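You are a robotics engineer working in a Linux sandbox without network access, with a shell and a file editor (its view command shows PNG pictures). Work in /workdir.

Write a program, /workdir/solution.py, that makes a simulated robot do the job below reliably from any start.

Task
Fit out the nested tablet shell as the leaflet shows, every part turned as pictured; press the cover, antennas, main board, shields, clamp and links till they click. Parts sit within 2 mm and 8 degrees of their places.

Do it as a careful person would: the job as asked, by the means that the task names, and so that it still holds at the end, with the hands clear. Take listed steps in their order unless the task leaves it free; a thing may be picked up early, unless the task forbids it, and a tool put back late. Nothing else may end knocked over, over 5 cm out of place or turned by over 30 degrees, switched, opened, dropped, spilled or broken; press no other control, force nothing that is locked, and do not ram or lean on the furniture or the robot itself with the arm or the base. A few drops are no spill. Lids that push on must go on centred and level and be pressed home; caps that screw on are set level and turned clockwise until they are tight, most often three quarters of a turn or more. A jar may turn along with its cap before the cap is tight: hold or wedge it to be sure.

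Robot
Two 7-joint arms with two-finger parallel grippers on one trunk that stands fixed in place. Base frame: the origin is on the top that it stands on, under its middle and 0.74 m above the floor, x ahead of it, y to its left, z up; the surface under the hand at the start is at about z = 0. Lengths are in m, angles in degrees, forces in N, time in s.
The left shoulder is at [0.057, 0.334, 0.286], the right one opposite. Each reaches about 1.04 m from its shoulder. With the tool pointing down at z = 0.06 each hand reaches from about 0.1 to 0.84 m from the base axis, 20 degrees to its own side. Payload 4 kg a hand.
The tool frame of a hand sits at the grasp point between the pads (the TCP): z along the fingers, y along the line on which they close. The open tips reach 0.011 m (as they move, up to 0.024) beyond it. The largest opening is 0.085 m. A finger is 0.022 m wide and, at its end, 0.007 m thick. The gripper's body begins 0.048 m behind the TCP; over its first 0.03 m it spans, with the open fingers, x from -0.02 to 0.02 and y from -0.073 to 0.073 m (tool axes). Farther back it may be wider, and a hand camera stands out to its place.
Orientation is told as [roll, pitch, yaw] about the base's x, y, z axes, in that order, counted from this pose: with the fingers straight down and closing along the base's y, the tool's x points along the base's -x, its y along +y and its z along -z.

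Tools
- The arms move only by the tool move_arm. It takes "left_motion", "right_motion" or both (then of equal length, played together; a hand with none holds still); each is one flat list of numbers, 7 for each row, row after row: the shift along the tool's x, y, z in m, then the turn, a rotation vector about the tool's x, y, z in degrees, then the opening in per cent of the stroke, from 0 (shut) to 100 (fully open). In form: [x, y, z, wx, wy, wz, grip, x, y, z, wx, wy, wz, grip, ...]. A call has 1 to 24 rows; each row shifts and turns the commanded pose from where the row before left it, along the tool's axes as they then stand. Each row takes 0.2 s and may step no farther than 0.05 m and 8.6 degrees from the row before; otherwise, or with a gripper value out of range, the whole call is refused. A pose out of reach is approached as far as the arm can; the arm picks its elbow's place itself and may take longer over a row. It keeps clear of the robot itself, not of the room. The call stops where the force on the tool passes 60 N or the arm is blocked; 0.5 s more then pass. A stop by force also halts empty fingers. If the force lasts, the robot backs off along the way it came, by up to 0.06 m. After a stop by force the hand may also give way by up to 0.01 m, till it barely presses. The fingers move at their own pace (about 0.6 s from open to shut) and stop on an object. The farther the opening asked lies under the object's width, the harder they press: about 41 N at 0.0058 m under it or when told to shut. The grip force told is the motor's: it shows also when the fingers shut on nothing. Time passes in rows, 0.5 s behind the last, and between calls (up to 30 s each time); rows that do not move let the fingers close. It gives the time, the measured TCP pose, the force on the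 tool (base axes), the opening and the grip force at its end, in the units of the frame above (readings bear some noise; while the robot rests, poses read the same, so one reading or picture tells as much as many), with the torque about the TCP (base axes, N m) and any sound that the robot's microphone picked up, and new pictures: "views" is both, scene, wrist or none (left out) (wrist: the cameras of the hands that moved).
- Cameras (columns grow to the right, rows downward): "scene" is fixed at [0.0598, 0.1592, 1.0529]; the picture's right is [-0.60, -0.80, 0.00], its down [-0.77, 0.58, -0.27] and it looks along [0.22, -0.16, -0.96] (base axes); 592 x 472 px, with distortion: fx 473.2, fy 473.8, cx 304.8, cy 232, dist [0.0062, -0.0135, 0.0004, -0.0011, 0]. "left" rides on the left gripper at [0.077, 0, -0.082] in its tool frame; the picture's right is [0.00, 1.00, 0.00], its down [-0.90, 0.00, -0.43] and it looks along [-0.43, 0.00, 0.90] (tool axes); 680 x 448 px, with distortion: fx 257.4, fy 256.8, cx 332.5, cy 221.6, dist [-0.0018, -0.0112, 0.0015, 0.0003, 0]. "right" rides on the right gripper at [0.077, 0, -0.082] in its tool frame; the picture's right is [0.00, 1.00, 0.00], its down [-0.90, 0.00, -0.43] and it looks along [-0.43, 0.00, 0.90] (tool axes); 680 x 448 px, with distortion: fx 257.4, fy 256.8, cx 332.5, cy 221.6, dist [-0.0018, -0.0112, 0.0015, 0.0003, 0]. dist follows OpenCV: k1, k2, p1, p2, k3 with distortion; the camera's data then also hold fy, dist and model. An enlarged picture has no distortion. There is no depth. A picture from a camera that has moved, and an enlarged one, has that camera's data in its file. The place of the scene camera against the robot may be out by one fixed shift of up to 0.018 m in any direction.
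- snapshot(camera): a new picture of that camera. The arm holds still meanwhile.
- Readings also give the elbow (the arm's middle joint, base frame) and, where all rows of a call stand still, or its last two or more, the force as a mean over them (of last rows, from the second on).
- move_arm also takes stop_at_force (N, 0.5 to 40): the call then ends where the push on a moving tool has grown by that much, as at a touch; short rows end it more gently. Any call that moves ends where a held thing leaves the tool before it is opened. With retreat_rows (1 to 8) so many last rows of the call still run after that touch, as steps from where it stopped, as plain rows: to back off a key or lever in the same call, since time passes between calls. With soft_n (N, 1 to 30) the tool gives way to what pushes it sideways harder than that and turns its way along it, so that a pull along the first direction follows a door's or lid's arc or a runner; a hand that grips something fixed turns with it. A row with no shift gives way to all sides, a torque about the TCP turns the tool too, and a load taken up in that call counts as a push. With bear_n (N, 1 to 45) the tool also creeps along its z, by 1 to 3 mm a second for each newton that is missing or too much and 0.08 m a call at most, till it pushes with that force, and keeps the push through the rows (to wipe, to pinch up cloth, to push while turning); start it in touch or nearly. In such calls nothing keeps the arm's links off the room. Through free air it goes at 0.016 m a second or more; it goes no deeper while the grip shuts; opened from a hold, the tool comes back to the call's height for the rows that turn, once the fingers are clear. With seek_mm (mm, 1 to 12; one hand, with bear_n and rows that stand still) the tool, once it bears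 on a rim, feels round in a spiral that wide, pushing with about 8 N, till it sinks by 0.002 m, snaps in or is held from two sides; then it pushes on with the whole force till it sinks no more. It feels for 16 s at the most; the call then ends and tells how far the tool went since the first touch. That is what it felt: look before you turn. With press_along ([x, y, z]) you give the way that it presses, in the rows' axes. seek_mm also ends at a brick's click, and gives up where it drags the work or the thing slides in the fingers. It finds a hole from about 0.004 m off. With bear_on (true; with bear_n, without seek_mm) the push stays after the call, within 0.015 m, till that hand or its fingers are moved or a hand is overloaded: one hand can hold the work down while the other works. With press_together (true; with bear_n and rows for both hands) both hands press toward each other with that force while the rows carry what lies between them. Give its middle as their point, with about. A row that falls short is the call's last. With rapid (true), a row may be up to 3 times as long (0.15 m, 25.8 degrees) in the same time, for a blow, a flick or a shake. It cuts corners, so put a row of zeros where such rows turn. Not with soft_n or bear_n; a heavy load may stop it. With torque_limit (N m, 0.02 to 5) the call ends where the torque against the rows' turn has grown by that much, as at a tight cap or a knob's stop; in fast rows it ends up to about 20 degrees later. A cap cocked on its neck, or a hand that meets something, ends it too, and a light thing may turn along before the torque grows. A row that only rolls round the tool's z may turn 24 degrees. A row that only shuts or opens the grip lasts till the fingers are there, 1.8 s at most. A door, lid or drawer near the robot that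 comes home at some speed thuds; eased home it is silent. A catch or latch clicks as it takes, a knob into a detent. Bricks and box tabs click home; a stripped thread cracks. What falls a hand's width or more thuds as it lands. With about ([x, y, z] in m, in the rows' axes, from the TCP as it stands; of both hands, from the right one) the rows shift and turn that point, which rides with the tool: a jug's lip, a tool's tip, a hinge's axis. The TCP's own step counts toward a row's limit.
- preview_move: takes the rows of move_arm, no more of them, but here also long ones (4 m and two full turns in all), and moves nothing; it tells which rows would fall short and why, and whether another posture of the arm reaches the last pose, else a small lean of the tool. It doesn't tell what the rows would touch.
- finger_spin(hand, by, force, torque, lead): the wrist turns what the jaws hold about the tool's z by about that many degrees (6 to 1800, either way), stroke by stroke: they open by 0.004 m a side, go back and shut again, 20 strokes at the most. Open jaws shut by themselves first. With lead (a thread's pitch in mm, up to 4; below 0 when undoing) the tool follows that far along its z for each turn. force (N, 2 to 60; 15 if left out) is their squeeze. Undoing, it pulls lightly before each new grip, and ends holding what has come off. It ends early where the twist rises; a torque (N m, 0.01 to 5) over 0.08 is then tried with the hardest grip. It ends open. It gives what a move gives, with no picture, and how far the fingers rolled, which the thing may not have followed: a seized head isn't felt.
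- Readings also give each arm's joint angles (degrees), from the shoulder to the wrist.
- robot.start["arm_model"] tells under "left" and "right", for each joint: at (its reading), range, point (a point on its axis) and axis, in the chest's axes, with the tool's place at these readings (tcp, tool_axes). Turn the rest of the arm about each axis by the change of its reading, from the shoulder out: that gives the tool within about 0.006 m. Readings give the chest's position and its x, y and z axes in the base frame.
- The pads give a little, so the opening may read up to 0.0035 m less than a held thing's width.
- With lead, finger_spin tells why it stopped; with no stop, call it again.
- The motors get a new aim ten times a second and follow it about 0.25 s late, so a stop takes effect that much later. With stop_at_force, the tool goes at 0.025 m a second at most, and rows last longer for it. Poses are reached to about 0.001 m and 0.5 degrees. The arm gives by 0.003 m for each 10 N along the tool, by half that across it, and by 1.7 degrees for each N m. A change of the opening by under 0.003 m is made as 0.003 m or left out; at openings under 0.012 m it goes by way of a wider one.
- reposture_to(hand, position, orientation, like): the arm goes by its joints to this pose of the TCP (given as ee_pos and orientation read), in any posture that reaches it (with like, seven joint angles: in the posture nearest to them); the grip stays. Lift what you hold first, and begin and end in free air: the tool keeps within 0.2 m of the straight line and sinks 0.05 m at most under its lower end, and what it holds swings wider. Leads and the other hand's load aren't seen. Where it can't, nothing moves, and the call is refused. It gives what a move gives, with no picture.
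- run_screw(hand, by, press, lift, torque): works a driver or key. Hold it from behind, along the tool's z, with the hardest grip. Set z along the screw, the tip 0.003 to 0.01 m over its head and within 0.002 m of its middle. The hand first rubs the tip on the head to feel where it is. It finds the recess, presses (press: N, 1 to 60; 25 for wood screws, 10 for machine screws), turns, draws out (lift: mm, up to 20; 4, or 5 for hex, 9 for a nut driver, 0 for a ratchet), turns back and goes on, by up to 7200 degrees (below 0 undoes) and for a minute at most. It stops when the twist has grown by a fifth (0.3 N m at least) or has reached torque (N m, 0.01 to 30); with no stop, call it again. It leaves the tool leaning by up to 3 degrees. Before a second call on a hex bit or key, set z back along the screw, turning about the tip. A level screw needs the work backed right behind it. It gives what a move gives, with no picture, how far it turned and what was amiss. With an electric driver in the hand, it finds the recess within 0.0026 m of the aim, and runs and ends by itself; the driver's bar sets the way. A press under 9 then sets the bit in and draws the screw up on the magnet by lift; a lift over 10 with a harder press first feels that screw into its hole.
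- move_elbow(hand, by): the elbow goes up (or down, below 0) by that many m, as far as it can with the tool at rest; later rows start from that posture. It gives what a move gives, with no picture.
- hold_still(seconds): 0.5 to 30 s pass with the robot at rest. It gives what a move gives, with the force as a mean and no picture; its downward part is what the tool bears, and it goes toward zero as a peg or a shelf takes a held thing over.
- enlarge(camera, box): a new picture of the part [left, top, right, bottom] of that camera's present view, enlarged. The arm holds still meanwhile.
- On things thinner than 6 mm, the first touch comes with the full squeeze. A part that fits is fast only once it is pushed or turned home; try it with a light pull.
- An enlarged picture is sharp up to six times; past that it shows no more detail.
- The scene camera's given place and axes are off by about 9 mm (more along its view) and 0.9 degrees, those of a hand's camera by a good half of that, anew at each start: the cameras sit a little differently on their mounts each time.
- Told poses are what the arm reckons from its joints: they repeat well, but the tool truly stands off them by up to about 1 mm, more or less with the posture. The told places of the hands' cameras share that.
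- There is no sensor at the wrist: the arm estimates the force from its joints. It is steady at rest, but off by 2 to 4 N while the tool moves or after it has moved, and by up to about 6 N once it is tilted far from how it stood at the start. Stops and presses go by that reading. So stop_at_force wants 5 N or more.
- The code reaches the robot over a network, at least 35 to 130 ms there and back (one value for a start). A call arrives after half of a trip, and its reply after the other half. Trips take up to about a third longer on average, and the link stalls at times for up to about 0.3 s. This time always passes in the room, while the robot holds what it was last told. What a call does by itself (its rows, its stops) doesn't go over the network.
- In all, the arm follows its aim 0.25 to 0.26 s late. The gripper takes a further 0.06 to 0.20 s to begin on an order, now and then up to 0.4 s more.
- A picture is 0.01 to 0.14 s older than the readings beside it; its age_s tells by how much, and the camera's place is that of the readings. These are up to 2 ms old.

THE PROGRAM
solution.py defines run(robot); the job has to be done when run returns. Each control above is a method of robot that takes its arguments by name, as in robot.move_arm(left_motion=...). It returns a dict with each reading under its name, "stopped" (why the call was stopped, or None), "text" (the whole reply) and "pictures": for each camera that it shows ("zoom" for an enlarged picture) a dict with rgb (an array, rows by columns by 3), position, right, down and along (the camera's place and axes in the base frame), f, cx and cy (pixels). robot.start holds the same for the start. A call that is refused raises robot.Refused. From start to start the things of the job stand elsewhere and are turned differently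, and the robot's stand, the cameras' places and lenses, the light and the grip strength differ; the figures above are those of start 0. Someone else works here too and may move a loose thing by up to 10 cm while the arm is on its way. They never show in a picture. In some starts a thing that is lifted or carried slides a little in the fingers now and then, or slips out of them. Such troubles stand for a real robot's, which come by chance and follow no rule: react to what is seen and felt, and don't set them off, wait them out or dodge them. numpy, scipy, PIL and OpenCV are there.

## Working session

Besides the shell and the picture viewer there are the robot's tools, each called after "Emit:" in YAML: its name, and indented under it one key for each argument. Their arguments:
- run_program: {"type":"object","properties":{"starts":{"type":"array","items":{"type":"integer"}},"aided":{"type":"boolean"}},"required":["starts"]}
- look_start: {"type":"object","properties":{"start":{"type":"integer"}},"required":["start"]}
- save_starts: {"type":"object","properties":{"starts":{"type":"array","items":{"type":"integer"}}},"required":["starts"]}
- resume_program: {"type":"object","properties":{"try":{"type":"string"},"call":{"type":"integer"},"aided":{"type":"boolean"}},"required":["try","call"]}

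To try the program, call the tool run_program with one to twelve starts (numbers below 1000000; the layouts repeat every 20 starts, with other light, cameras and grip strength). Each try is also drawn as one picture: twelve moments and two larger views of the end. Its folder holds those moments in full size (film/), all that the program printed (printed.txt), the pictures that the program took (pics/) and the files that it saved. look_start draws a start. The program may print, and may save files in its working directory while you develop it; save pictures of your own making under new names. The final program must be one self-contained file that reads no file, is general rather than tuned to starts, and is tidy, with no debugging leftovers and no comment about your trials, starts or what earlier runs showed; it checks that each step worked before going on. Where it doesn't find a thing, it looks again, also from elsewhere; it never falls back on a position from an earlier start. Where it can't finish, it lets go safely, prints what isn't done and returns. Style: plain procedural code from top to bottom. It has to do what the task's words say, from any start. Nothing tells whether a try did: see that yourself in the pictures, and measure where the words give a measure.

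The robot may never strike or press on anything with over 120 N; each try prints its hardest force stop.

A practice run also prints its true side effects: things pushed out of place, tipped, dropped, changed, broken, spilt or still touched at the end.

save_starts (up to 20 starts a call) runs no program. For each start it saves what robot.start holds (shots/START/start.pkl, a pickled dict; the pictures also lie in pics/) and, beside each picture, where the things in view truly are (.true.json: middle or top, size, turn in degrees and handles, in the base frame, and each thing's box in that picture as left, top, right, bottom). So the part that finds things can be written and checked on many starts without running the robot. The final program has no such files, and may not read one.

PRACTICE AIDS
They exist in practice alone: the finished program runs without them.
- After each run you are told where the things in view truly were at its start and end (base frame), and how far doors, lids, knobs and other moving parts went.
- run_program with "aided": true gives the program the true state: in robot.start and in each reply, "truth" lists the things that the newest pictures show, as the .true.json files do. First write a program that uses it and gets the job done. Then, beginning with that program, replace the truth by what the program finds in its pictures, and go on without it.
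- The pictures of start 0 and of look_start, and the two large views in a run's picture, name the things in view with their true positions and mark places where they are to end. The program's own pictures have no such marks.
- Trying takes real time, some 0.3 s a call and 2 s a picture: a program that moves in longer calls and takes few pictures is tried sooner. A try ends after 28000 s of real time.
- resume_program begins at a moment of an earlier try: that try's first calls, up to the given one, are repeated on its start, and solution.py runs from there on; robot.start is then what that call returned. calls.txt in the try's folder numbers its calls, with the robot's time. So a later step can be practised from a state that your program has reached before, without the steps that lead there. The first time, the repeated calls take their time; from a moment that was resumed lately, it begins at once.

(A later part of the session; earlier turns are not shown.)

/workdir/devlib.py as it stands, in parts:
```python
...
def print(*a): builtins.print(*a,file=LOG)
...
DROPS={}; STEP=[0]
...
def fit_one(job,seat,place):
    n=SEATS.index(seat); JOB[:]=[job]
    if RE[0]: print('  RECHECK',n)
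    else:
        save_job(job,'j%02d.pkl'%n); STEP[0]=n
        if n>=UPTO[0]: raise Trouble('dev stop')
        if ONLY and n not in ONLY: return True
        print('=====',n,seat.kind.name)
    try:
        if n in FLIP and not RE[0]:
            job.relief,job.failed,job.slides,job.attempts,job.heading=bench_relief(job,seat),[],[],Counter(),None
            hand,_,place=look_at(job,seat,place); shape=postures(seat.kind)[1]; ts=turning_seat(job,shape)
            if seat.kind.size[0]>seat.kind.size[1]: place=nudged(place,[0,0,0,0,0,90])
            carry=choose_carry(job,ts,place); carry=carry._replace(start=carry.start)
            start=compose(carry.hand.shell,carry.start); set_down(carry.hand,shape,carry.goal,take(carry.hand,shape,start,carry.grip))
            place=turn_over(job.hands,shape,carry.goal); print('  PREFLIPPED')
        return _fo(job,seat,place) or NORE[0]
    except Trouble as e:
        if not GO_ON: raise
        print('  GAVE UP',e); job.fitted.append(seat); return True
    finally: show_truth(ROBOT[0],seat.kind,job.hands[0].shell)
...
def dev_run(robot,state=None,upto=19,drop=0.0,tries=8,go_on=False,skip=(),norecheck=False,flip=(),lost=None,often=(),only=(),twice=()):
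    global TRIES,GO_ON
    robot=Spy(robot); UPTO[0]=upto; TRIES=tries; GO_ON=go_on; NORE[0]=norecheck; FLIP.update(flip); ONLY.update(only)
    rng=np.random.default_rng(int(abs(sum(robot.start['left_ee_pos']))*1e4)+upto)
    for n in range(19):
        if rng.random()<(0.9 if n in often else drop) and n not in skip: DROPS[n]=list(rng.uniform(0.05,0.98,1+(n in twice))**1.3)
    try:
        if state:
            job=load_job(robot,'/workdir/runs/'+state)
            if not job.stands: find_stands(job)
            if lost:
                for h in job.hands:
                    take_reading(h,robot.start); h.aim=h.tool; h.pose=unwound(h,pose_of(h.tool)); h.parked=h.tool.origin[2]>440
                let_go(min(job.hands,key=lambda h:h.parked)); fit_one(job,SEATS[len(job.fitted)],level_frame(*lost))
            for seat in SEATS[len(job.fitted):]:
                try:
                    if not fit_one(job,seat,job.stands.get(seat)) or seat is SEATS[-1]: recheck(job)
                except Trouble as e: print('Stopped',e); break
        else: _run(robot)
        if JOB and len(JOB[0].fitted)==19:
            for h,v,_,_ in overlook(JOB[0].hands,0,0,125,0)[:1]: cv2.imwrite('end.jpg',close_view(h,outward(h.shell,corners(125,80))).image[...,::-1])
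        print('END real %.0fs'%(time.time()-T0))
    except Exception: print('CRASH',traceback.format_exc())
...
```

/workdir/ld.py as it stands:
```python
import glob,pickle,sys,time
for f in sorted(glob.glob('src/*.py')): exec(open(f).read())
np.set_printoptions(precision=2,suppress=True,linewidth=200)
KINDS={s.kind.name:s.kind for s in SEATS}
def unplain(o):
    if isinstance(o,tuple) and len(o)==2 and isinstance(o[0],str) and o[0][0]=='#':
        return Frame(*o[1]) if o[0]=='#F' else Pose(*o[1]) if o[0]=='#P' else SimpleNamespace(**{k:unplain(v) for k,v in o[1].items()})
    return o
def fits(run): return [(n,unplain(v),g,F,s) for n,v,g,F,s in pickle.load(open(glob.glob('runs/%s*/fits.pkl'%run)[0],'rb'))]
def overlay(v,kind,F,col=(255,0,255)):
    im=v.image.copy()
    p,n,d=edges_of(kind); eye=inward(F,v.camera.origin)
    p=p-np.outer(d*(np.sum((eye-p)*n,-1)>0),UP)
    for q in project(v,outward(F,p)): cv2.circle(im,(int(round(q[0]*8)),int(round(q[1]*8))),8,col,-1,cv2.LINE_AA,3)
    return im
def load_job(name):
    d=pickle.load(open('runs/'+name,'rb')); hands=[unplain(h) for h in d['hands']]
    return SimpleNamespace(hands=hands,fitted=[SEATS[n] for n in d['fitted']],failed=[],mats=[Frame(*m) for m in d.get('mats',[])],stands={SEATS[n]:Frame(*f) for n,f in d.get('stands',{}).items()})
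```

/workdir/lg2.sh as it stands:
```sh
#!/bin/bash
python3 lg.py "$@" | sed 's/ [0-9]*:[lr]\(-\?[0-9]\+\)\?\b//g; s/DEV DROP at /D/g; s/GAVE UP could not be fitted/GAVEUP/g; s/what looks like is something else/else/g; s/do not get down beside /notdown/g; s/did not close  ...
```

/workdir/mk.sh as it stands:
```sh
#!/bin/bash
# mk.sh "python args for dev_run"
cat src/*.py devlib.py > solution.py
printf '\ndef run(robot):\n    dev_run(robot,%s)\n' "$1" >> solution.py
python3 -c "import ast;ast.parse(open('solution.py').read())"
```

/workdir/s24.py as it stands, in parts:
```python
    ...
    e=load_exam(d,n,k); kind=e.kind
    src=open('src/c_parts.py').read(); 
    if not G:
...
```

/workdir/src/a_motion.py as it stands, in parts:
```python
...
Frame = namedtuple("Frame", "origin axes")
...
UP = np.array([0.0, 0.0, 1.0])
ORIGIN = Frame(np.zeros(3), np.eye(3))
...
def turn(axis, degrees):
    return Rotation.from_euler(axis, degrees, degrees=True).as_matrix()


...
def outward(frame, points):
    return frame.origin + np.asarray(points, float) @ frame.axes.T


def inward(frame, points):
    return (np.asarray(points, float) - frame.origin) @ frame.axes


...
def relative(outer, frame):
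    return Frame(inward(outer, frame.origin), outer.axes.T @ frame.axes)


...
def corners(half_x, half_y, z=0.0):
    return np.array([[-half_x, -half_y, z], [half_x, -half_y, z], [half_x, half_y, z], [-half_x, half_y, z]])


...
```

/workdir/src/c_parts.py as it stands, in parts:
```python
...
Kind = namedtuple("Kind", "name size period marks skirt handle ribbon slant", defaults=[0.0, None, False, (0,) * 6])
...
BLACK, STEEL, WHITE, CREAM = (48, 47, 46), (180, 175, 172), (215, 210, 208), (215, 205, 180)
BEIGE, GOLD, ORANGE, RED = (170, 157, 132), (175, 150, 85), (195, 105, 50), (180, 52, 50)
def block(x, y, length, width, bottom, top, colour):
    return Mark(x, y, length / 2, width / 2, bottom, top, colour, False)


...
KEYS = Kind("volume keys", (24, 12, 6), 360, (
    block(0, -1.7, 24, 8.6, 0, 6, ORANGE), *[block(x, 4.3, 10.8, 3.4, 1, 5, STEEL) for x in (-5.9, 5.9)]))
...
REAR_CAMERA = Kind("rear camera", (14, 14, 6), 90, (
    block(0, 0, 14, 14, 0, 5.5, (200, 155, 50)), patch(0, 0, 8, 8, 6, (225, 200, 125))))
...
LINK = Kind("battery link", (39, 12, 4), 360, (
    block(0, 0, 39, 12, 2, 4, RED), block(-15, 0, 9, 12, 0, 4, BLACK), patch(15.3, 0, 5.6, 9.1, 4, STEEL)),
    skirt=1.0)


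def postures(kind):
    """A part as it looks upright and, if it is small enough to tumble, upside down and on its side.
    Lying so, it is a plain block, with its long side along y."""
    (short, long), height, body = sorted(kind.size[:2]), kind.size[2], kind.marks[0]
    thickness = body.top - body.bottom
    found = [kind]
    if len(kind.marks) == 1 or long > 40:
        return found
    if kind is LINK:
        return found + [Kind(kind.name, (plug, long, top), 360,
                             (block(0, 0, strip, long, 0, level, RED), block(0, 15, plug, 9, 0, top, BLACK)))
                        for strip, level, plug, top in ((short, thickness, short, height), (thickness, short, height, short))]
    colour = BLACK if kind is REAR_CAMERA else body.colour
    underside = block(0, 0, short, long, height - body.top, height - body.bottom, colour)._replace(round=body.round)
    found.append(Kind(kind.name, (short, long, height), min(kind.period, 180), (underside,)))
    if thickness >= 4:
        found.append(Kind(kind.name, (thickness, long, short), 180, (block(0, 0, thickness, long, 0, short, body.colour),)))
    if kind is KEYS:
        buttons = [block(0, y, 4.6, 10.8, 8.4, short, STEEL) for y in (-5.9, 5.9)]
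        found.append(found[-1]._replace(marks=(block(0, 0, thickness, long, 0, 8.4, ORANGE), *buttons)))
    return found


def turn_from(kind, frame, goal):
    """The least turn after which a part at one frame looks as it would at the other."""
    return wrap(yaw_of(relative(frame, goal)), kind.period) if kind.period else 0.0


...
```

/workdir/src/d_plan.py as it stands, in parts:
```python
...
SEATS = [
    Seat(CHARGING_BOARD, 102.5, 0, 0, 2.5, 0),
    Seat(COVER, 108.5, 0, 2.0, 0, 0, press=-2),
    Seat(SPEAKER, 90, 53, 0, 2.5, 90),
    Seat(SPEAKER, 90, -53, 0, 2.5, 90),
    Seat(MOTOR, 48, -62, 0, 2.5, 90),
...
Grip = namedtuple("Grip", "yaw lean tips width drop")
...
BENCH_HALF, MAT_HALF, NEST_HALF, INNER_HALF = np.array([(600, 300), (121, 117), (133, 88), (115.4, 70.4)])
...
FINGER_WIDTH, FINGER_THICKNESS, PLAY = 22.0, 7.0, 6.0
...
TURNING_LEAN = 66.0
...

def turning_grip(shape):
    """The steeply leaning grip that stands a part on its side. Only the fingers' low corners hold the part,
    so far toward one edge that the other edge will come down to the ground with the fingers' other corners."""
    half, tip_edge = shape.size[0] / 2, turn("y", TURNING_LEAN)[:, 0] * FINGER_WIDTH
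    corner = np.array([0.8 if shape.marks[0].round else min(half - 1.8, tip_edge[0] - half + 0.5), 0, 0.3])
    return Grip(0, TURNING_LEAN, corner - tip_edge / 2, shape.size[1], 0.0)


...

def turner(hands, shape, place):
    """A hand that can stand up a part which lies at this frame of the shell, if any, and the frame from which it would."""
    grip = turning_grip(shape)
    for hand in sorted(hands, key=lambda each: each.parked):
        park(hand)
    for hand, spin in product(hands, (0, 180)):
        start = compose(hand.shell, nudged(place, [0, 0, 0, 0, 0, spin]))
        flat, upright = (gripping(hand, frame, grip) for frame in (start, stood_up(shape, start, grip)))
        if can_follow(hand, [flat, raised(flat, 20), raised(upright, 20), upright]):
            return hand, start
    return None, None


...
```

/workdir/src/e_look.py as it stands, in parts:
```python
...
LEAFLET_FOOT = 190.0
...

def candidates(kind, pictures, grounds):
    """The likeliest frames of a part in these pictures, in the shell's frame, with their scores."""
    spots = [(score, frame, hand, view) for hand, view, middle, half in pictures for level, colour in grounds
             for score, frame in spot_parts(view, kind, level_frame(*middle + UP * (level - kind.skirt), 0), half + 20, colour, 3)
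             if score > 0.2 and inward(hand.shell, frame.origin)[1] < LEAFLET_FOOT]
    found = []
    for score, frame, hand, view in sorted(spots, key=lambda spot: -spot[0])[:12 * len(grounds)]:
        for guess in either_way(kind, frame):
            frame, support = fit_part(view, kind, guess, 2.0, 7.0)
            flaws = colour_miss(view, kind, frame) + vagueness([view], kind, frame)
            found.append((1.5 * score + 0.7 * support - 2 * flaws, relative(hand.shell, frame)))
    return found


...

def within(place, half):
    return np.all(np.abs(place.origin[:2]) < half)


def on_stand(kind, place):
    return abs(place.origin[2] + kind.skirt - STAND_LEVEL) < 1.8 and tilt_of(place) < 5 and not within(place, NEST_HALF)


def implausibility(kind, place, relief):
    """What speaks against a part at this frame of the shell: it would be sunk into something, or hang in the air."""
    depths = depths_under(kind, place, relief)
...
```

```bash
cd /workdir && python3 - <<'E'
def sub(f,a,b):
    s=open(f).read(); assert s.count(a)==1,(f,a,s.count(a)); open(f,'w').write(s.replace(a,b))
s=open('src/c_parts.py').read()
i=s.index('def postures(kind):'); j=s.index('def turn_from(')
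new='''def postures(kind):
    """A part as it looks upright and, if it is small enough to tumble, upside down and on its side.
    Lying so, it is a block that is to be turned over about y: about its long side or, if it is too thin to stand, its short one."""
    height, body = kind.size[2], kind.marks[0]
    (across, along), thickness = sorted(kind.size[:2], reverse=height < 4), body.top - body.bottom
    if len(kind.marks) == 1 or max(kind.size) > 40:
        return [kind]
    if kind is LINK:
        return [kind, *TUMBLED_LINKS]
    colour = BLACK if kind is REAR_CAMERA else body.colour
    underside = block(0, 0, across, along, height - body.top, height - body.bottom, colour)._replace(round=body.round)
    found = [kind, Kind(kind.name, (across, along, height), min(kind.period, 180), (underside,))]
    if thickness >= 4:
        found.append(Kind(kind.name, (thickness, along, across), 180, (block(0, 0, thickness, along, 0, across, body.colour),)))
    if kind is KEYS:
        buttons = [block(0, y, 4.6, 10.8, 8.4, across, STEEL) for y in (-5.9, 5.9)]
        found.append(found[-1]._replace(marks=(block(0, 0, thickness, along, 0, 8.4, ORANGE), *buttons)))
    return found


'''
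open('src/c_parts.py','w').write(s[:i]+new+s[j:])
sub('src/c_parts.py','''    skirt=1.0)

''','''    skirt=1.0)
TUMBLED_LINKS = (
    Kind(LINK.name, (12, 39, 4), 360, (block(0, 0, 12, 39, 0, 2.5, RED), block(0, 15, 12, 9, 0, 3, BLACK))),
    Kind(LINK.name, (4, 39, 12), 360, (block(0, 0, 2.5, 39, 0, 12, RED), block(0, 15, 4, 9, 0, 12, BLACK))))

''')
s=open('src/d_plan.py').read()
i=s.index('def turning_grip(shape):'); j=s.index('def turner(')
new='''def swing_for(shape):
    """How far a part is swung to turn it over: onto its side or, if it is too thin to stand, past the point where it falls."""
    return 90 if shape.size[2] >= 4 else 102


def turning_grip(shape):
    """The steeply leaning grip that stands a part on its side. Only the fingers' low corners hold the part,
    so far toward one edge that the other edge will come down to the ground with the fingers' other corners."""
    half, tip_edge = shape.size[0] / 2, turn("y", TURNING_LEAN)[:, 0] * FINGER_WIDTH
    overhang = tip_edge[0] + 0.5 + (tip_edge[2] + shape.size[2]) / np.tan(np.radians(swing_for(shape)))
    corner = np.array([0.8 if shape.marks[0].round else min(half - 1.8, overhang - half), 0, 0.3])
    return Grip(0, TURNING_LEAN, corner - tip_edge / 2, shape.size[1], 0.0)


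def stood_up(shape, frame, grip):
    """Where a part from this frame is once the hand has swung it over, with its fingers on the ground."""
    axes = frame.axes @ turn("y", -swing_for(shape))
    tips = frame.origin + UP * np.sin(np.radians(swing_for(shape) - TURNING_LEAN)) * FINGER_WIDTH / 2
    return Frame(tips - axes @ grip.tips, axes)


'''
open('src/d_plan.py','w').write(s[:i]+new+s[j:])
sub('src/e_look.py','''             if score > 0.2 and inward(hand.shell, frame.origin)[1] < LEAFLET_FOOT]
''','''             if score > 0.2 and possible(relative(hand.shell, frame), level)]
''')
sub('src/e_look.py','''def within(place, half):
    return np.all(np.abs(place.origin[:2]) < half)


''','')
sub('src/e_look.py','''def candidates(kind, pictures, grounds):''','''def within(place, half):
    return np.all(np.abs(place.origin[:2]) < half)


def possible(place, level):
    """Whether a part can lie at this frame of the shell, on ground of this level: not on the leaflet, nor under the shell."""
    return place.origin[1] < LEAFLET_FOOT and (level >= 0 or not within(place, INNER_HALF))


def candidates(kind, pictures, grounds):''')
sub('devlib.py',"if seat.kind.size[0]>seat.kind.size[1]: place=nudged","held=DROPS.pop(n,None); shape=shape._replace(period=min(shape.period,180))\n            if seat.kind.size[0]!=shape.size[0]: place=nudged")
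sub('devlib.py',"rng.uniform(0.05,0.98,1+(n in twice))","rng.uniform(0.05,0.98,1+twice.count(n))")
E
python3 - <<'E'
exec(open('/workdir/ld.py').read())
for k in dict.fromkeys(s.kind for s in SEATS):
    for sh in postures(k)[1:2]:
        g=turning_grip(sh); F=stood_up(sh,ORIGIN,g)
        box=np.vstack([corners(sh.size[0]/2,sh.size[1]/2,z) for z in (0,sh.size[2])])
        print(k.name,sh.size,g.tips,'low %.2f'%outward(F,box)[:,2].min(),'mid',outward(F,UP*sh.size[2]/2))
E
ls exp; grep -n "turning_seat" *.py | grep -v solution | head
```

```text
port cover (12, 30, 5) [-1.03  0.   10.35] low -0.50 mid [7.85 0.   5.5 ]
speaker (20, 30, 6) [-5.03  0.   10.35] low -0.50 mid [7.35 0.   9.5 ]
motor (12, 12, 5) [-3.67  0.   10.35] low 2.15 mid [7.85 0.   8.15]
headphone jack (12, 14, 6) [-1.03  0.   10.35] low -0.50 mid [7.35 0.   5.5 ]
volume keys (12, 24, 6) [-1.03  0.   10.35] low -0.50 mid [7.35 0.   5.5 ]
front camera (12, 12, 6) [-1.03  0.   10.35] low -0.50 mid [7.35 0.   5.5 ]
rear camera (14, 14, 6) [-2.03  0.   10.35] low -0.50 mid [7.35 0.   6.5 ]
antenna (14, 26, 5) [-2.03  0.   10.35] low -0.50 mid [7.85 0.   6.5 ]
large shield (28, 26, 3) [-5.39  0.   10.35] low -0.43 mid [ 7.53  0.   13.58]
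small shield (28, 18, 3) [-5.39  0.   10.35] low -0.43 mid [ 7.53  0.   13.58]
ribbon clamp (10, 24, 6) [-1.27  0.   10.35] low 0.75 mid [7.35 0.   5.75]
battery link (12, 39, 4) [-1.03  0.   10.35] low -0.50 mid [8.35 0.   5.5 ]
bite.py
close.py
dragtab.py
flat.py
flips.py
port.py
short.py
turnreach.py
devlib.py:160:            hand,_,place=look_at(job,seat,place); shape=postures(seat.kind)[1]; ts=turning_seat(job,shape)
p5.py:5:    s=turning_seat(job,shape); print(x,y,s.yaw,[y for y in range(-60,61,5) if list(turnings(job.hands,shape,frame_of(s._replace(yaw=y))))])
```

```bash
cd /workdir && ./mk.sh "None,19,tries=30,go_on=True,norecheck=True,only=(11,12,13,15,16,17,18),often=(17,18),twice=(17,17,18,18),flip=(12,13)"
```

```text
(no output)
```

Emit:
run_program:
  starts: [200,201,202,203,205,206,208,210]

```text
start 200: the program ran to its end; ended at 2820 s after 1659 calls; force stops 1, the hardest at 60 N; side effects: none; picture: runs/053_start200/film.png
truly, at the start (base frame, m): kitted charging board middle [0.401, -0.368, 0.015], turned 74.0 degrees; vibration motor middle [0.255, -0.193, 0.016], turned -106.0 degrees; headphone jack middle [0.237, -0.254, 0.016], turned 166.0 degrees; volume key block middle [0.261, -0.342, 0.016], turned -20.0 degrees; rear camera middle [0.266, 0.265, 0.016], turned -59.0 degrees; front camera middle [0.231, 0.342, 0.016], turned -73.0 degrees; battery cell middle [0.366, -0.22, 0.015], turned -104.0 degrees; speaker box middle [0.308, -0.177, 0.016], turned -103.0 degrees; battery cell middle [0.33, -0.339, 0.015], turned -108.0 degrees; speaker box middle [0.293, -0.235, 0.016], turned -14.0 degrees; port cover middle [0.273, -0.29, 0.015], turned -109.0 degrees; ribbon clamp middle [0.258, 0.396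, 0.016], turned -69.0 degrees; main board middle [0.394, 0.314, 0.015], turned -63.0 degrees; large shield middle [0.39, 0.396, 0.012], turned 25.0 degrees; small shield middle [0.361, 0.457, 0.012], turned -68.0 degrees; antenna middle [0.317, 0.274, 0.016], turned -62.0 degrees
truly, at the end (base frame, m): kitted charging board middle [0.401, -0.368, 0.015], turned 74.0 degrees; vibration motor middle [0.255, -0.193, 0.016], turned -106.0 degrees; headphone jack middle [0.237, -0.254, 0.016], turned 166.0 degrees; volume key block middle [0.261, -0.342, 0.016], turned -20.0 degrees; rear camera middle [0.264, 0.264, 0.016], turned -59.0 degrees; front camera middle [0.229, 0.34, 0.016], turned -74.0 degrees; battery cell middle [0.29, 0.011, 0.016], turned -90.0 degrees; speaker box middle [0.308, -0.177, 0.016], turned -103.0 degrees; battery cell middle [0.351, 0.011, 0.016], turned -90.0 degrees; speaker box middle [0.293, -0.235, 0.016], turned -14.0 degrees; port cover middle [0.273, -0.29, 0.015], turned -109.0 degrees; ribbon clamp middle [0.257, 0.395, 0.016], turned -70.0 degrees; main board middle [0.32, 0.103, 0.017], turned -90.0 degrees; large shield middle [0.344, 0.106, 0.019], turned 90.0 degrees; small shield middle [0.298, 0.106, 0.019], turned -90.0 degrees; antenna middle [0.324, 0.276, 0.012], turned -49.0 degrees

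start 201: the program ran to its end; ended at 994 s after 755 calls; force stops 0; side effects: none; picture: runs/053_start201/film.png
truly, at the start (base frame, m): kitted charging board middle [0.366, -0.322, 0.015], turned 72.0 degrees; vibration motor middle [0.226, -0.143, 0.016], turned -108.0 degrees; headphone jack middle [0.206, -0.203, 0.016], turned 164.0 degrees; volume key block middle [0.227, -0.292, 0.016], turned -22.0 degrees; rear camera middle [0.193, 0.344, 0.016], turned -77.0 degrees; front camera middle [0.182, 0.427, 0.016], turned -91.0 degrees; battery cell middle [0.336, -0.174, 0.015], turned -106.0 degrees; speaker box middle [0.279, -0.128, 0.016], turned -105.0 degrees; battery cell middle [0.296, -0.291, 0.015], turned -110.0 degrees; speaker box middle [0.263, -0.186, 0.016], turned -16.0 degrees; port cover middle [0.241, -0.24, 0.015], turned -111.0 degrees; ribbon clamp middle [0.225, 0.471, 0.016], turned -87.0 degrees; main board middle [0.33, 0.351, 0.015], turned -81.0 degrees; large shield middle [0.35, 0.43, 0.012], turned 7.0 degrees; small shield middle [0.342, 0.497, 0.012], turned -86.0 degrees; antenna middle [0.244, 0.336, 0.016], turned -80.0 degrees
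truly, at the end (base frame, m): kitted charging board middle [0.366, -0.322, 0.015], turned 72.0 degrees; vibration motor middle [0.226, -0.143, 0.016], turned -108.0 degrees; headphone jack middle [0.206, -0.203, 0.016], turned 164.0 degrees; volume key block middle [0.227, -0.292, 0.016], turned -22.0 degrees; rear camera middle [0.193, 0.344, 0.016], turned -77.0 degrees; front camera middle [0.182, 0.427, 0.016], turned -91.0 degrees; battery cell middle [0.24, 0.061, 0.016], turned -90.0 degrees; speaker box middle [0.279, -0.128, 0.016], turned -105.0 degrees; battery cell middle [0.301, 0.061, 0.016], turned -90.0 degrees; speaker box middle [0.263, -0.186, 0.016], turned -16.0 degrees; port cover middle [0.241, -0.24, 0.015], turned -111.0 degrees; ribbon clamp middle [0.225, 0.471, 0.016], turned -87.0 degrees; main board middle [0.27, 0.153, 0.017], turned -90.0 degrees; large shield middle [0.294, 0.156, 0.019], turned 91.0 degrees; small shield middle [0.266, 0.188, 0.022], turned -127.0 degrees; antenna middle [0.244, 0.336, 0.016], turned -80.0 degrees

start 202: the program ran to its end; ended at 1734 s after 1240 calls; force stops 0; side effects: none; picture: runs/053_start202/film.png
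truly, at the start (base frame, m): kitted charging board middle [0.389, -0.379, 0.015], turned 95.0 degrees; vibration motor middle [0.191, -0.266, 0.016], turned -85.0 degrees; headphone jack middle [0.195, -0.33, 0.016], turned -173.0 degrees; volume key block middle [0.248, -0.404, 0.016], turned 1.0 degrees; rear camera middle [0.278, 0.333, 0.016], turned -94.0 degrees; front camera middle [0.293, 0.416, 0.016], turned -108.0 degrees; battery cell middle [0.304, -0.253, 0.015], turned -83.0 degrees; speaker box middle [0.234, -0.233, 0.016], turned -82.0 degrees; battery cell middle [0.312, -0.377, 0.015], turned -87.0 degrees; speaker box middle [0.241, -0.292, 0.016], turned 7.0 degrees; port cover middle [0.242, -0.35, 0.015], turned -88.0 degrees; ribbon clamp middle [0.347, 0.445, 0.016], turned -104.0 degrees; main board middle [0.411, 0.299, 0.015], turned -98.0 degrees; large shield middle [0.454, 0.369, 0.012], turned -10.0 degrees; small shield middle [0.466, 0.436, 0.012], turned -103.0 degrees; antenna middle [0.325, 0.311, 0.016], turned -97.0 degrees
truly, at the end (base frame, m): kitted charging board middle [0.389, -0.379, 0.015], turned 95.0 degrees; vibration motor middle [0.191, -0.266, 0.016], turned -85.0 degrees; headphone jack middle [0.195, -0.33, 0.016], turned -173.0 degrees; volume key block middle [0.248, -0.404, 0.016], turned 1.0 degrees; rear camera middle [0.278, 0.333, 0.016], turned -94.0 degrees; front camera middle [0.293, 0.416, 0.016], turned -108.0 degrees; battery cell middle [0.289, 0.011, 0.016], turned -90.0 degrees; speaker box middle [0.234, -0.233, 0.016], turned -82.0 degrees; battery cell middle [0.351, 0.011, 0.016], turned -90.0 degrees; speaker box middle [0.241, -0.292, 0.016], turned 7.0 degrees; port cover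 middle [0.242, -0.35, 0.015], turned -88.0 degrees; ribbon clamp middle [0.347, 0.445, 0.016], turned -104.0 degrees; main board middle [0.32, 0.103, 0.017], turned -90.0 degrees; large shield middle [0.344, 0.106, 0.019], turned 90.0 degrees; small shield middle [0.298, 0.106, 0.019], turned 90.0 degrees; antenna middle [0.325, 0.311, 0.016], turned -97.0 degrees

start 203: the program ran to its end; ended at 1209 s after 918 calls; force stops 0; side effects: none; picture: runs/053_start203/film.png
truly, at the start (base frame, m): kitted charging board middle [0.343, -0.611, 0.015], turned 84.0 degrees; vibration motor middle [0.169, -0.465, 0.016], turned -96.0 degrees; headphone jack middle [0.161, -0.529, 0.016], turned 176.0 degrees; volume key block middle [0.2, -0.611, 0.016], turned -10.0 degrees; rear camera middle [0.103, 0.074, 0.016], turned -102.0 degrees; front camera middle [0.129, 0.154, 0.016], turned -116.0 degrees; battery cell middle [0.282, -0.472, 0.015], turned -94.0 degrees; speaker box middle [0.217, -0.44, 0.016], turned -93.0 degrees; battery cell middle [0.268, -0.595, 0.015], turned -98.0 degrees; speaker box middle [0.213, -0.5, 0.016], turned -4.0 degrees; port cover middle [0.204, -0.557, 0.015], turned -99.0 degrees; ribbon clamp middle [0.186, 0.175, 0.016], turned -112.0 degrees; main board middle [0.23, 0.022, 0.015], turned -106.0 degrees; large shield middle [0.282, 0.085, 0.012], turned -18.0 degrees; small shield middle [0.303, 0.15, 0.012], turned -111.0 degrees; antenna middle [0.146, 0.046, 0.016], turned -105.0 degrees
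truly, at the end (base frame, m): kitted charging board middle [0.343, -0.611, 0.015], turned 84.0 degrees; vibration motor middle [0.169, -0.465, 0.016], turned -96.0 degrees; headphone jack middle [0.161, -0.529, 0.016], turned 176.0 degrees; volume key block middle [0.2, -0.611, 0.016], turned -10.0 degrees; rear camera middle [0.103, 0.074, 0.016], turned -102.0 degrees; front camera middle [0.129, 0.154, 0.016], turned -116.0 degrees; battery cell middle [0.239, -0.239, 0.016], turned -90.0 degrees; speaker box middle [0.217, -0.44, 0.016], turned -93.0 degrees; battery cell middle [0.301, -0.239, 0.016], turned -90.0 degrees; speaker box middle [0.213, -0.5, 0.016], turned -4.0 degrees; port cover middle [0.204, -0.557, 0.015], turned -99.0 degrees; ribbon clamp middle [0.186, 0.176, 0.016], turned -112.0 degrees; main board middle [0.27, -0.147, 0.017], turned -90.0 degrees; large shield middle [0.294, -0.144, 0.019], turned -90.0 degrees; small shield middle [0.248, -0.144, 0.019], turned -89.0 degrees; antenna middle [0.146, 0.046, 0.016], turned -105.0 degrees

start 205: the program ran to its end; ended at 1709 s after 1136 calls; force stops 2, the hardest at 60 N; side effects: none; picture: runs/053_start205/film.png
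truly, at the start (base frame, m): kitted charging board middle [0.338, -0.37, 0.015], turned 76.0 degrees; vibration motor middle [0.186, -0.2, 0.016], turned -104.0 degrees; headphone jack middle [0.17, -0.262, 0.016], turned 168.0 degrees; volume key block middle [0.197, -0.349, 0.016], turned -18.0 degrees; rear camera middle [0.201, 0.278, 0.016], turned -94.0 degrees; front camera middle [0.215, 0.361, 0.016], turned -108.0 degrees; battery cell middle [0.298, -0.224, 0.015], turned -102.0 degrees; speaker box middle [0.238, -0.182, 0.016], turned -101.0 degrees; battery cell middle [0.266, -0.344, 0.015], turned -106.0 degrees; speaker box middle [0.225, -0.241, 0.016], turned -12.0 degrees; port cover middle [0.208, -0.296, 0.015], turned -107.0 degrees; ribbon clamp middle [0.269, 0.391, 0.016], turned -104.0 degrees; main board middle [0.334, 0.245, 0.015], turned -98.0 degrees; large shield middle [0.377, 0.315, 0.012], turned -10.0 degrees; small shield middle [0.388, 0.382, 0.012], turned -103.0 degrees; antenna middle [0.248, 0.256, 0.016], turned -97.0 degrees
truly, at the end (base frame, m): kitted charging board middle [0.338, -0.37, 0.015], turned 76.0 degrees; vibration motor middle [0.186, -0.2, 0.016], turned -104.0 degrees; headphone jack middle [0.17, -0.262, 0.016], turned 168.0 degrees; volume key block middle [0.197, -0.349, 0.016], turned -18.0 degrees; rear camera middle [0.201, 0.278, 0.016], turned -94.0 degrees; front camera middle [0.215, 0.361, 0.016], turned -108.0 degrees; battery cell middle [0.289, 0.011, 0.016], turned -90.0 degrees; speaker box middle [0.238, -0.182, 0.016], turned -101.0 degrees; battery cell middle [0.351, 0.011, 0.016], turned -90.0 degrees; speaker box middle [0.225, -0.241, 0.016], turned -12.0 degrees; port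 cover middle [0.208, -0.296, 0.015], turned -107.0 degrees; ribbon clamp middle [0.269, 0.391, 0.016], turned -104.0 degrees; main board middle [0.32, 0.103, 0.017], turned -90.0 degrees; large shield middle [0.344, 0.106, 0.019], turned 89.0 degrees; small shield middle [0.298, 0.106, 0.019], turned -91.0 degrees; antenna middle [0.248, 0.256, 0.016], turned -97.0 degrees

start 206: the program ran to its end; ended at 1556 s after 980 calls; force stops 0; side effects: none; picture: runs/053_start206/film.png
truly, at the start (base frame, m): kitted charging board middle [0.397, -0.349, 0.015], turned 116.0 degrees; volume key block middle [0.276, -0.424, 0.016], turned 22.0 degrees; rear camera middle [0.229, 0.325, 0.016], turned -99.0 degrees; front camera middle [0.25, 0.406, 0.016], turned -113.0 degrees; battery cell middle [0.272, -0.263, 0.015], turned -62.0 degrees; speaker box middle [0.2, -0.27, 0.016], turned -61.0 degrees; battery cell middle [0.325, -0.375, 0.015], turned -66.0 degrees; speaker box middle [0.228, -0.323, 0.016], turned 28.0 degrees; port cover middle [0.25, -0.376, 0.015], turned -67.0 degrees; ribbon clamp middle [0.307, 0.43, 0.016], turned -109.0 degrees; main board middle [0.358, 0.28, 0.015], turned -103.0 degrees; large shield middle [0.407, 0.345, 0.012], turned -15.0 degrees; small shield middle [0.425, 0.411, 0.012], turned -108.0 degrees; antenna middle [0.273, 0.298, 0.016], turned -102.0 degrees; battery link middle [0.347, 0.366, 0.014], turned -101.0 degrees; antenna middle [0.287, 0.359, 0.016], turned -17.0 degrees
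truly, at the end (base frame, m): kitted charging board middle [0.397, -0.349, 0.015], turned 116.0 degrees; vibration motor middle [0.172, -0.317, 0.016], turned -64.0 degrees; headphone jack middle [0.199, -0.375, 0.016], turned -152.0 degrees; volume key block middle [0.276, -0.424, 0.016], turned 22.0 degrees; rear camera middle [0.229, 0.325, 0.016], turned -99.0 degrees; front camera middle [0.25, 0.406, 0.016], turned -113.0 degrees; battery cell middle [0.289, 0.011, 0.016], turned -90.0 degrees; speaker box middle [0.2, -0.27, 0.016], turned -61.0 degrees; battery cell middle [0.351, 0.011, 0.016], turned -90.0 degrees; speaker box middle [0.228, -0.323, 0.016], turned 28.0 degrees; port cover middle [0.25, -0.376, 0.015], turned -67.0 degrees; ribbon clamp middle [0.307, 0.43, 0.016], turned -109.0 degrees; main board middle [0.32, 0.103, 0.017], turned -90.0 degrees; large shield middle [0.344, 0.106, 0.019], turned 90.0 degrees; small shield middle [0.414, 0.288, 0.007], turned -120.0 degrees; antenna middle [0.273, 0.298, 0.016], turned -102.0 degrees

start 208: the program ran to its end; ended at 1145 s after 852 calls; force stops 0; side effects: none; picture: runs/053_start208/film.png
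truly, at the start (base frame, m): kitted charging board middle [0.307, -0.58, 0.015], turned 121.0 degrees; vibration motor middle [0.08, -0.568, 0.016], turned -59.0 degrees; headphone jack middle [0.113, -0.623, 0.016], turned -147.0 degrees; volume key block middle [0.193, -0.665, 0.016], turned 27.0 degrees; rear camera middle [0.176, -0.015, 0.016], turned -69.0 degrees; front camera middle [0.155, 0.066, 0.016], turned -83.0 degrees; battery cell middle [0.175, -0.505, 0.015], turned -57.0 degrees; speaker box middle [0.104, -0.518, 0.016], turned -56.0 degrees; battery cell middle [0.238, -0.612, 0.015], turned -61.0 degrees; speaker box middle [0.137, -0.569, 0.016], turned 33.0 degrees; port cover middle [0.163, -0.62, 0.015], turned -62.0 degrees; ribbon clamp middle [0.192, 0.115, 0.016], turned -79.0 degrees; main board middle [0.311, 0.01, 0.015], turned -73.0 degrees; large shield middle [0.321, 0.091, 0.012], turned 15.0 degrees; small shield middle [0.304, 0.157, 0.012], turned -78.0 degrees; antenna middle [0.228, -0.016, 0.016], turned -72.0 degrees
truly, at the end (base frame, m): kitted charging board middle [0.307, -0.58, 0.015], turned 121.0 degrees; vibration motor middle [0.08, -0.568, 0.016], turned -59.0 degrees; headphone jack middle [0.113, -0.623, 0.016], turned -147.0 degrees; volume key block middle [0.193, -0.665, 0.016], turned 27.0 degrees; rear camera middle [0.176, -0.015, 0.016], turned -69.0 degrees; front camera middle [0.155, 0.066, 0.016], turned -83.0 degrees; battery cell middle [0.239, -0.238, 0.016], turned -90.0 degrees; speaker box middle [0.104, -0.518, 0.016], turned -56.0 degrees; battery cell middle [0.301, -0.238, 0.016], turned -90.0 degrees; speaker box middle [0.137, -0.569, 0.016], turned 33.0 degrees; port cover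 middle [0.163, -0.62, 0.015], turned -62.0 degrees; ribbon clamp middle [0.192, 0.115, 0.016], turned -79.0 degrees; main board middle [0.27, -0.146, 0.017], turned -90.0 degrees; large shield middle [0.294, -0.143, 0.019], turned -90.0 degrees; small shield middle [0.248, -0.144, 0.019], turned -90.0 degrees; antenna middle [0.228, -0.016, 0.016], turned -72.0 degrees

start 210: the program ran to its end; ended at 4522 s after 2339 calls; force stops 1, the hardest at 60 N; side effects: none; picture: runs/053_start210/film.png
truly, at the start (base frame, m): kitted charging board middle [0.364, -0.115, 0.015], turned 116.0 degrees; headphone jack middle [0.166, -0.141, 0.016], turned -152.0 degrees; volume key block middle [0.243, -0.19, 0.016], turned 22.0 degrees; rear camera middle [0.227, 0.442, 0.016], turned -74.0 degrees; front camera middle [0.211, 0.524, 0.016], turned -88.0 degrees; battery cell middle [0.239, -0.029, 0.015], turned -62.0 degrees; speaker box middle [0.167, -0.035, 0.016], turned -61.0 degrees; battery cell middle [0.292, -0.141, 0.015], turned -66.0 degrees; speaker box middle [0.195, -0.088, 0.016], turned 28.0 degrees; port cover middle [0.217, -0.142, 0.015], turned -67.0 degrees; ribbon clamp middle [0.252, 0.57, 0.016], turned -84.0 degrees; main board middle [0.363, 0.457, 0.015], turned -78.0 degrees; large shield middle [0.379, 0.537, 0.012], turned 10.0 degrees; small shield middle [0.367, 0.604, 0.012], turned -83.0 degrees; antenna middle [0.278, 0.437, 0.016], turned -77.0 degrees; battery link middle [0.316, 0.53, 0.014], turned -76.0 degrees
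truly, at the end (base frame, m): kitted charging board middle [0.342, -0.075, 0.011], turned 116.0 degrees; vibration motor middle [0.149, -0.077, 0.016], turned -64.0 degrees; headphone jack middle [0.177, -0.135, 0.016], turned -152.0 degrees; volume key block middle [0.253, -0.184, 0.016], turned 22.0 degrees; rear camera middle [0.227, 0.442, 0.016], turned -74.0 degrees; front camera middle [0.211, 0.524, 0.016], turned -88.0 degrees; battery cell middle [0.351, 0.211, 0.016], turned -90.0 degrees; speaker box middle [0.177, -0.03, 0.016], turned -61.0 degrees; battery cell middle [0.309, -0.047, 0.007], turned -64.0 degrees; speaker box middle [0.206, -0.083, 0.016], turned 28.0 degrees; port cover middle [0.228, -0.137, 0.015], turned -67.0 degrees; ribbon clamp middle [0.252, 0.57, 0.016], turned -84.0 degrees; main board middle [0.32, 0.303, 0.017], turned -90.0 degrees; large shield middle [0.344, 0.306, 0.019], turned 91.0 degrees; small shield middle [0.298, 0.306, 0.019], turned -90.0 degrees; antenna middle [0.278, 0.437, 0.016], turned -77.0 degrees
```

```bash
cd /workdir && W=460 ./lg2.sh 053 | sed 's/<REST \[ *19 *-31 [04]\] -\?[0-9]*>/R/g; s/<TURN> [lr]66.0/T/g; s/<PREFLIPPED>/PRE/g'
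```

```text
## 053_start200 cannot 0 elbow 21 
 12: l R T PRE <DRAG [ 5 -5] 0> [257 r force on the tool passed its limit at 60 N ] T l ok
 13: l R T PRE <DRAG [ 5 -4] -0> T [432 l SLIP] <stopped> T l ok
 17: l <D0.91> l <noclose> <s disagree on >*2 <DRAG [70 -3] 0> <notthere> <s disagree on > l R <D0.03> <s disagree on > l R <D0.55> r10 R T l ok
 18: l <D0.37> l R <D0.70> l R <D0.25> <notthere>*2 l <noclose> <notthere>*2 <DRAG [-7 -5] 0> l-10 R T l ok <END real 4059s>
## 053_start201 cannot 1 elbow 6 
 12: l R T PRE <DRAG [ 5 -4] 0> T l ok
 13: l R [341 l SLIP] <GAVE UP stopped>
 17: l10 <D0.26> <DRAG [31 1] 0> r R <D0.18> r <D0.57> r ok
 18: l <D0.09> l-10 <REST [19 31 4] 0> <D0.67> l <D0.22> r ok <END real 1471s>
## 053_start202 cannot 1 elbow 10 
 11: r-10 <SLID 2 -1.75 sup0 0.59 sup 0.76 gap 50.0> ok
 12: l R T PRE <DRAG [ 5 -5] 0> T l ok
 13: l R T PRE <DRAG [ 5 -4] 0> T <notthere> l <REST [19 31 0] 135> r R T l ok
 17: l <D0.69> r R <D0.78> r R <D0.32> r R T l ok
 18: l <D0.73> r <D0.58> r R <D0.06> <DRAG [ 8 -3] 0> l-10 <REST [19 31 4] 135> r R T l ok <END real 2186s>
## 053_start203 cannot 10 elbow 6 
 12: l R T PRE <DRAG [7 2] 1> T l ok
 13: l R T PRE <DRAG [6 3] 0> T l ok
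 16: r <REST [19 31 4] 0> l ok
 17: r <D0.20> r <D0.43> r <D0.73> r ok
 18: l <D0.05> l R <D0.06> l <D0.57> l ok <END real 1640s>
## 053_start205 cannot 0 elbow 9 
 11: l [138 l force on the tool passed its limit at 60 N ] ok
 12: l R T PRE <DRAG [ 4 -4] 0> T <s disagree on > r R T l [449 l force on the tool passed its limit at 60 N ] ok
 13: l R T PRE <DRAG [ 4 -4] 0> T l ok
 15: l [642 l SLIP] <stopped> l ok
 17: l <D0.72> l10 <noclose> r <D0.21> <DRAG [13 76] 0> r <noclose> <s disagree on > r R <D0.36> r-10 R T l ok
 18: l ok <END real 2237s>
## 053_start206 cannot 0 elbow 10 
 12: l R T PRE <DRAG [ 4 -5] 0> T <s disagree on > <notthere> r R T l ok
 13: l R [471 l SLIP] <GAVE UP stopped>
 17: l <D0.24> l <noclose> [617 l force on the tool changed by as much as was] l <REST [19 31 4] 0> <D0.44> l <D0.31> l10 ok
 18: l <D0.10> l [763 l SLIP] <D0.76> l [790 l SLIP] <stopped> r R <D0.16> r R [856 r SLIP] <stopped> r R T l ok <END real 2183s>
## 053_start208 cannot 8 elbow 7 
 12: l R T PRE <DRAG [5 3] 0> T l ok
 13: l R T PRE <DRAG [5 3] 0> T l ok
 16: r-10 <REST [19 31 4] 0> l ok
 17: l <D0.62> l10 <D0.10> l10 <D0.47> l ok
 18: l ok <END real 1645s>
## 053_start210 cannot 21 elbow 18 
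 12: l R T PRE <DRAG [ 3 -4] 0> T <notthere> r R T <notthere> r R T <notthere> r R T l ok
 13: l R T PRE <DRAG [ 5 -4] 0> [641 l force on the tool passed its limit at 60 N ] T r ok
 15: r [756 r SLIP] <stopped> r <notdown> r <notdown> l <noclose> [829 l SLIP] <DRAG [-7 24] 0> l <notdown> r <notdown> <notthere>*2 r ok
 16: <notthere> l <notdown> [1037 l force on the tool changed by as much as was] r <notdown> <notthere>*3 l <notdown> <DRAG [-4 16] 0> l <notdown> r <notdown> <notthere>*2 r <notdown> <notthere>*2 <DRAG [-8 5] 0> l <notdown> r <notdown> r <notdown> <DRAG [2 9] 0> r <do n
 17: l <D0.63> <DRAG [-18 71] 0> <notthere> l-10 <notdown> <DRAG [-12 32] 0> l <noclose> <notthere> <DRAG [53 76] 0> [1883 l force on the tool changed by as much as was] <notthere> <DRAG [-15 1] 0> l <REST [19 31 4] 0> <D0.47> l <D0.97> <DRAG [ 5 -4] 11>*2 l ok
 18: l10 <D0.68> <notthere>*7 <GAVEUP> <END real 5916s>
```

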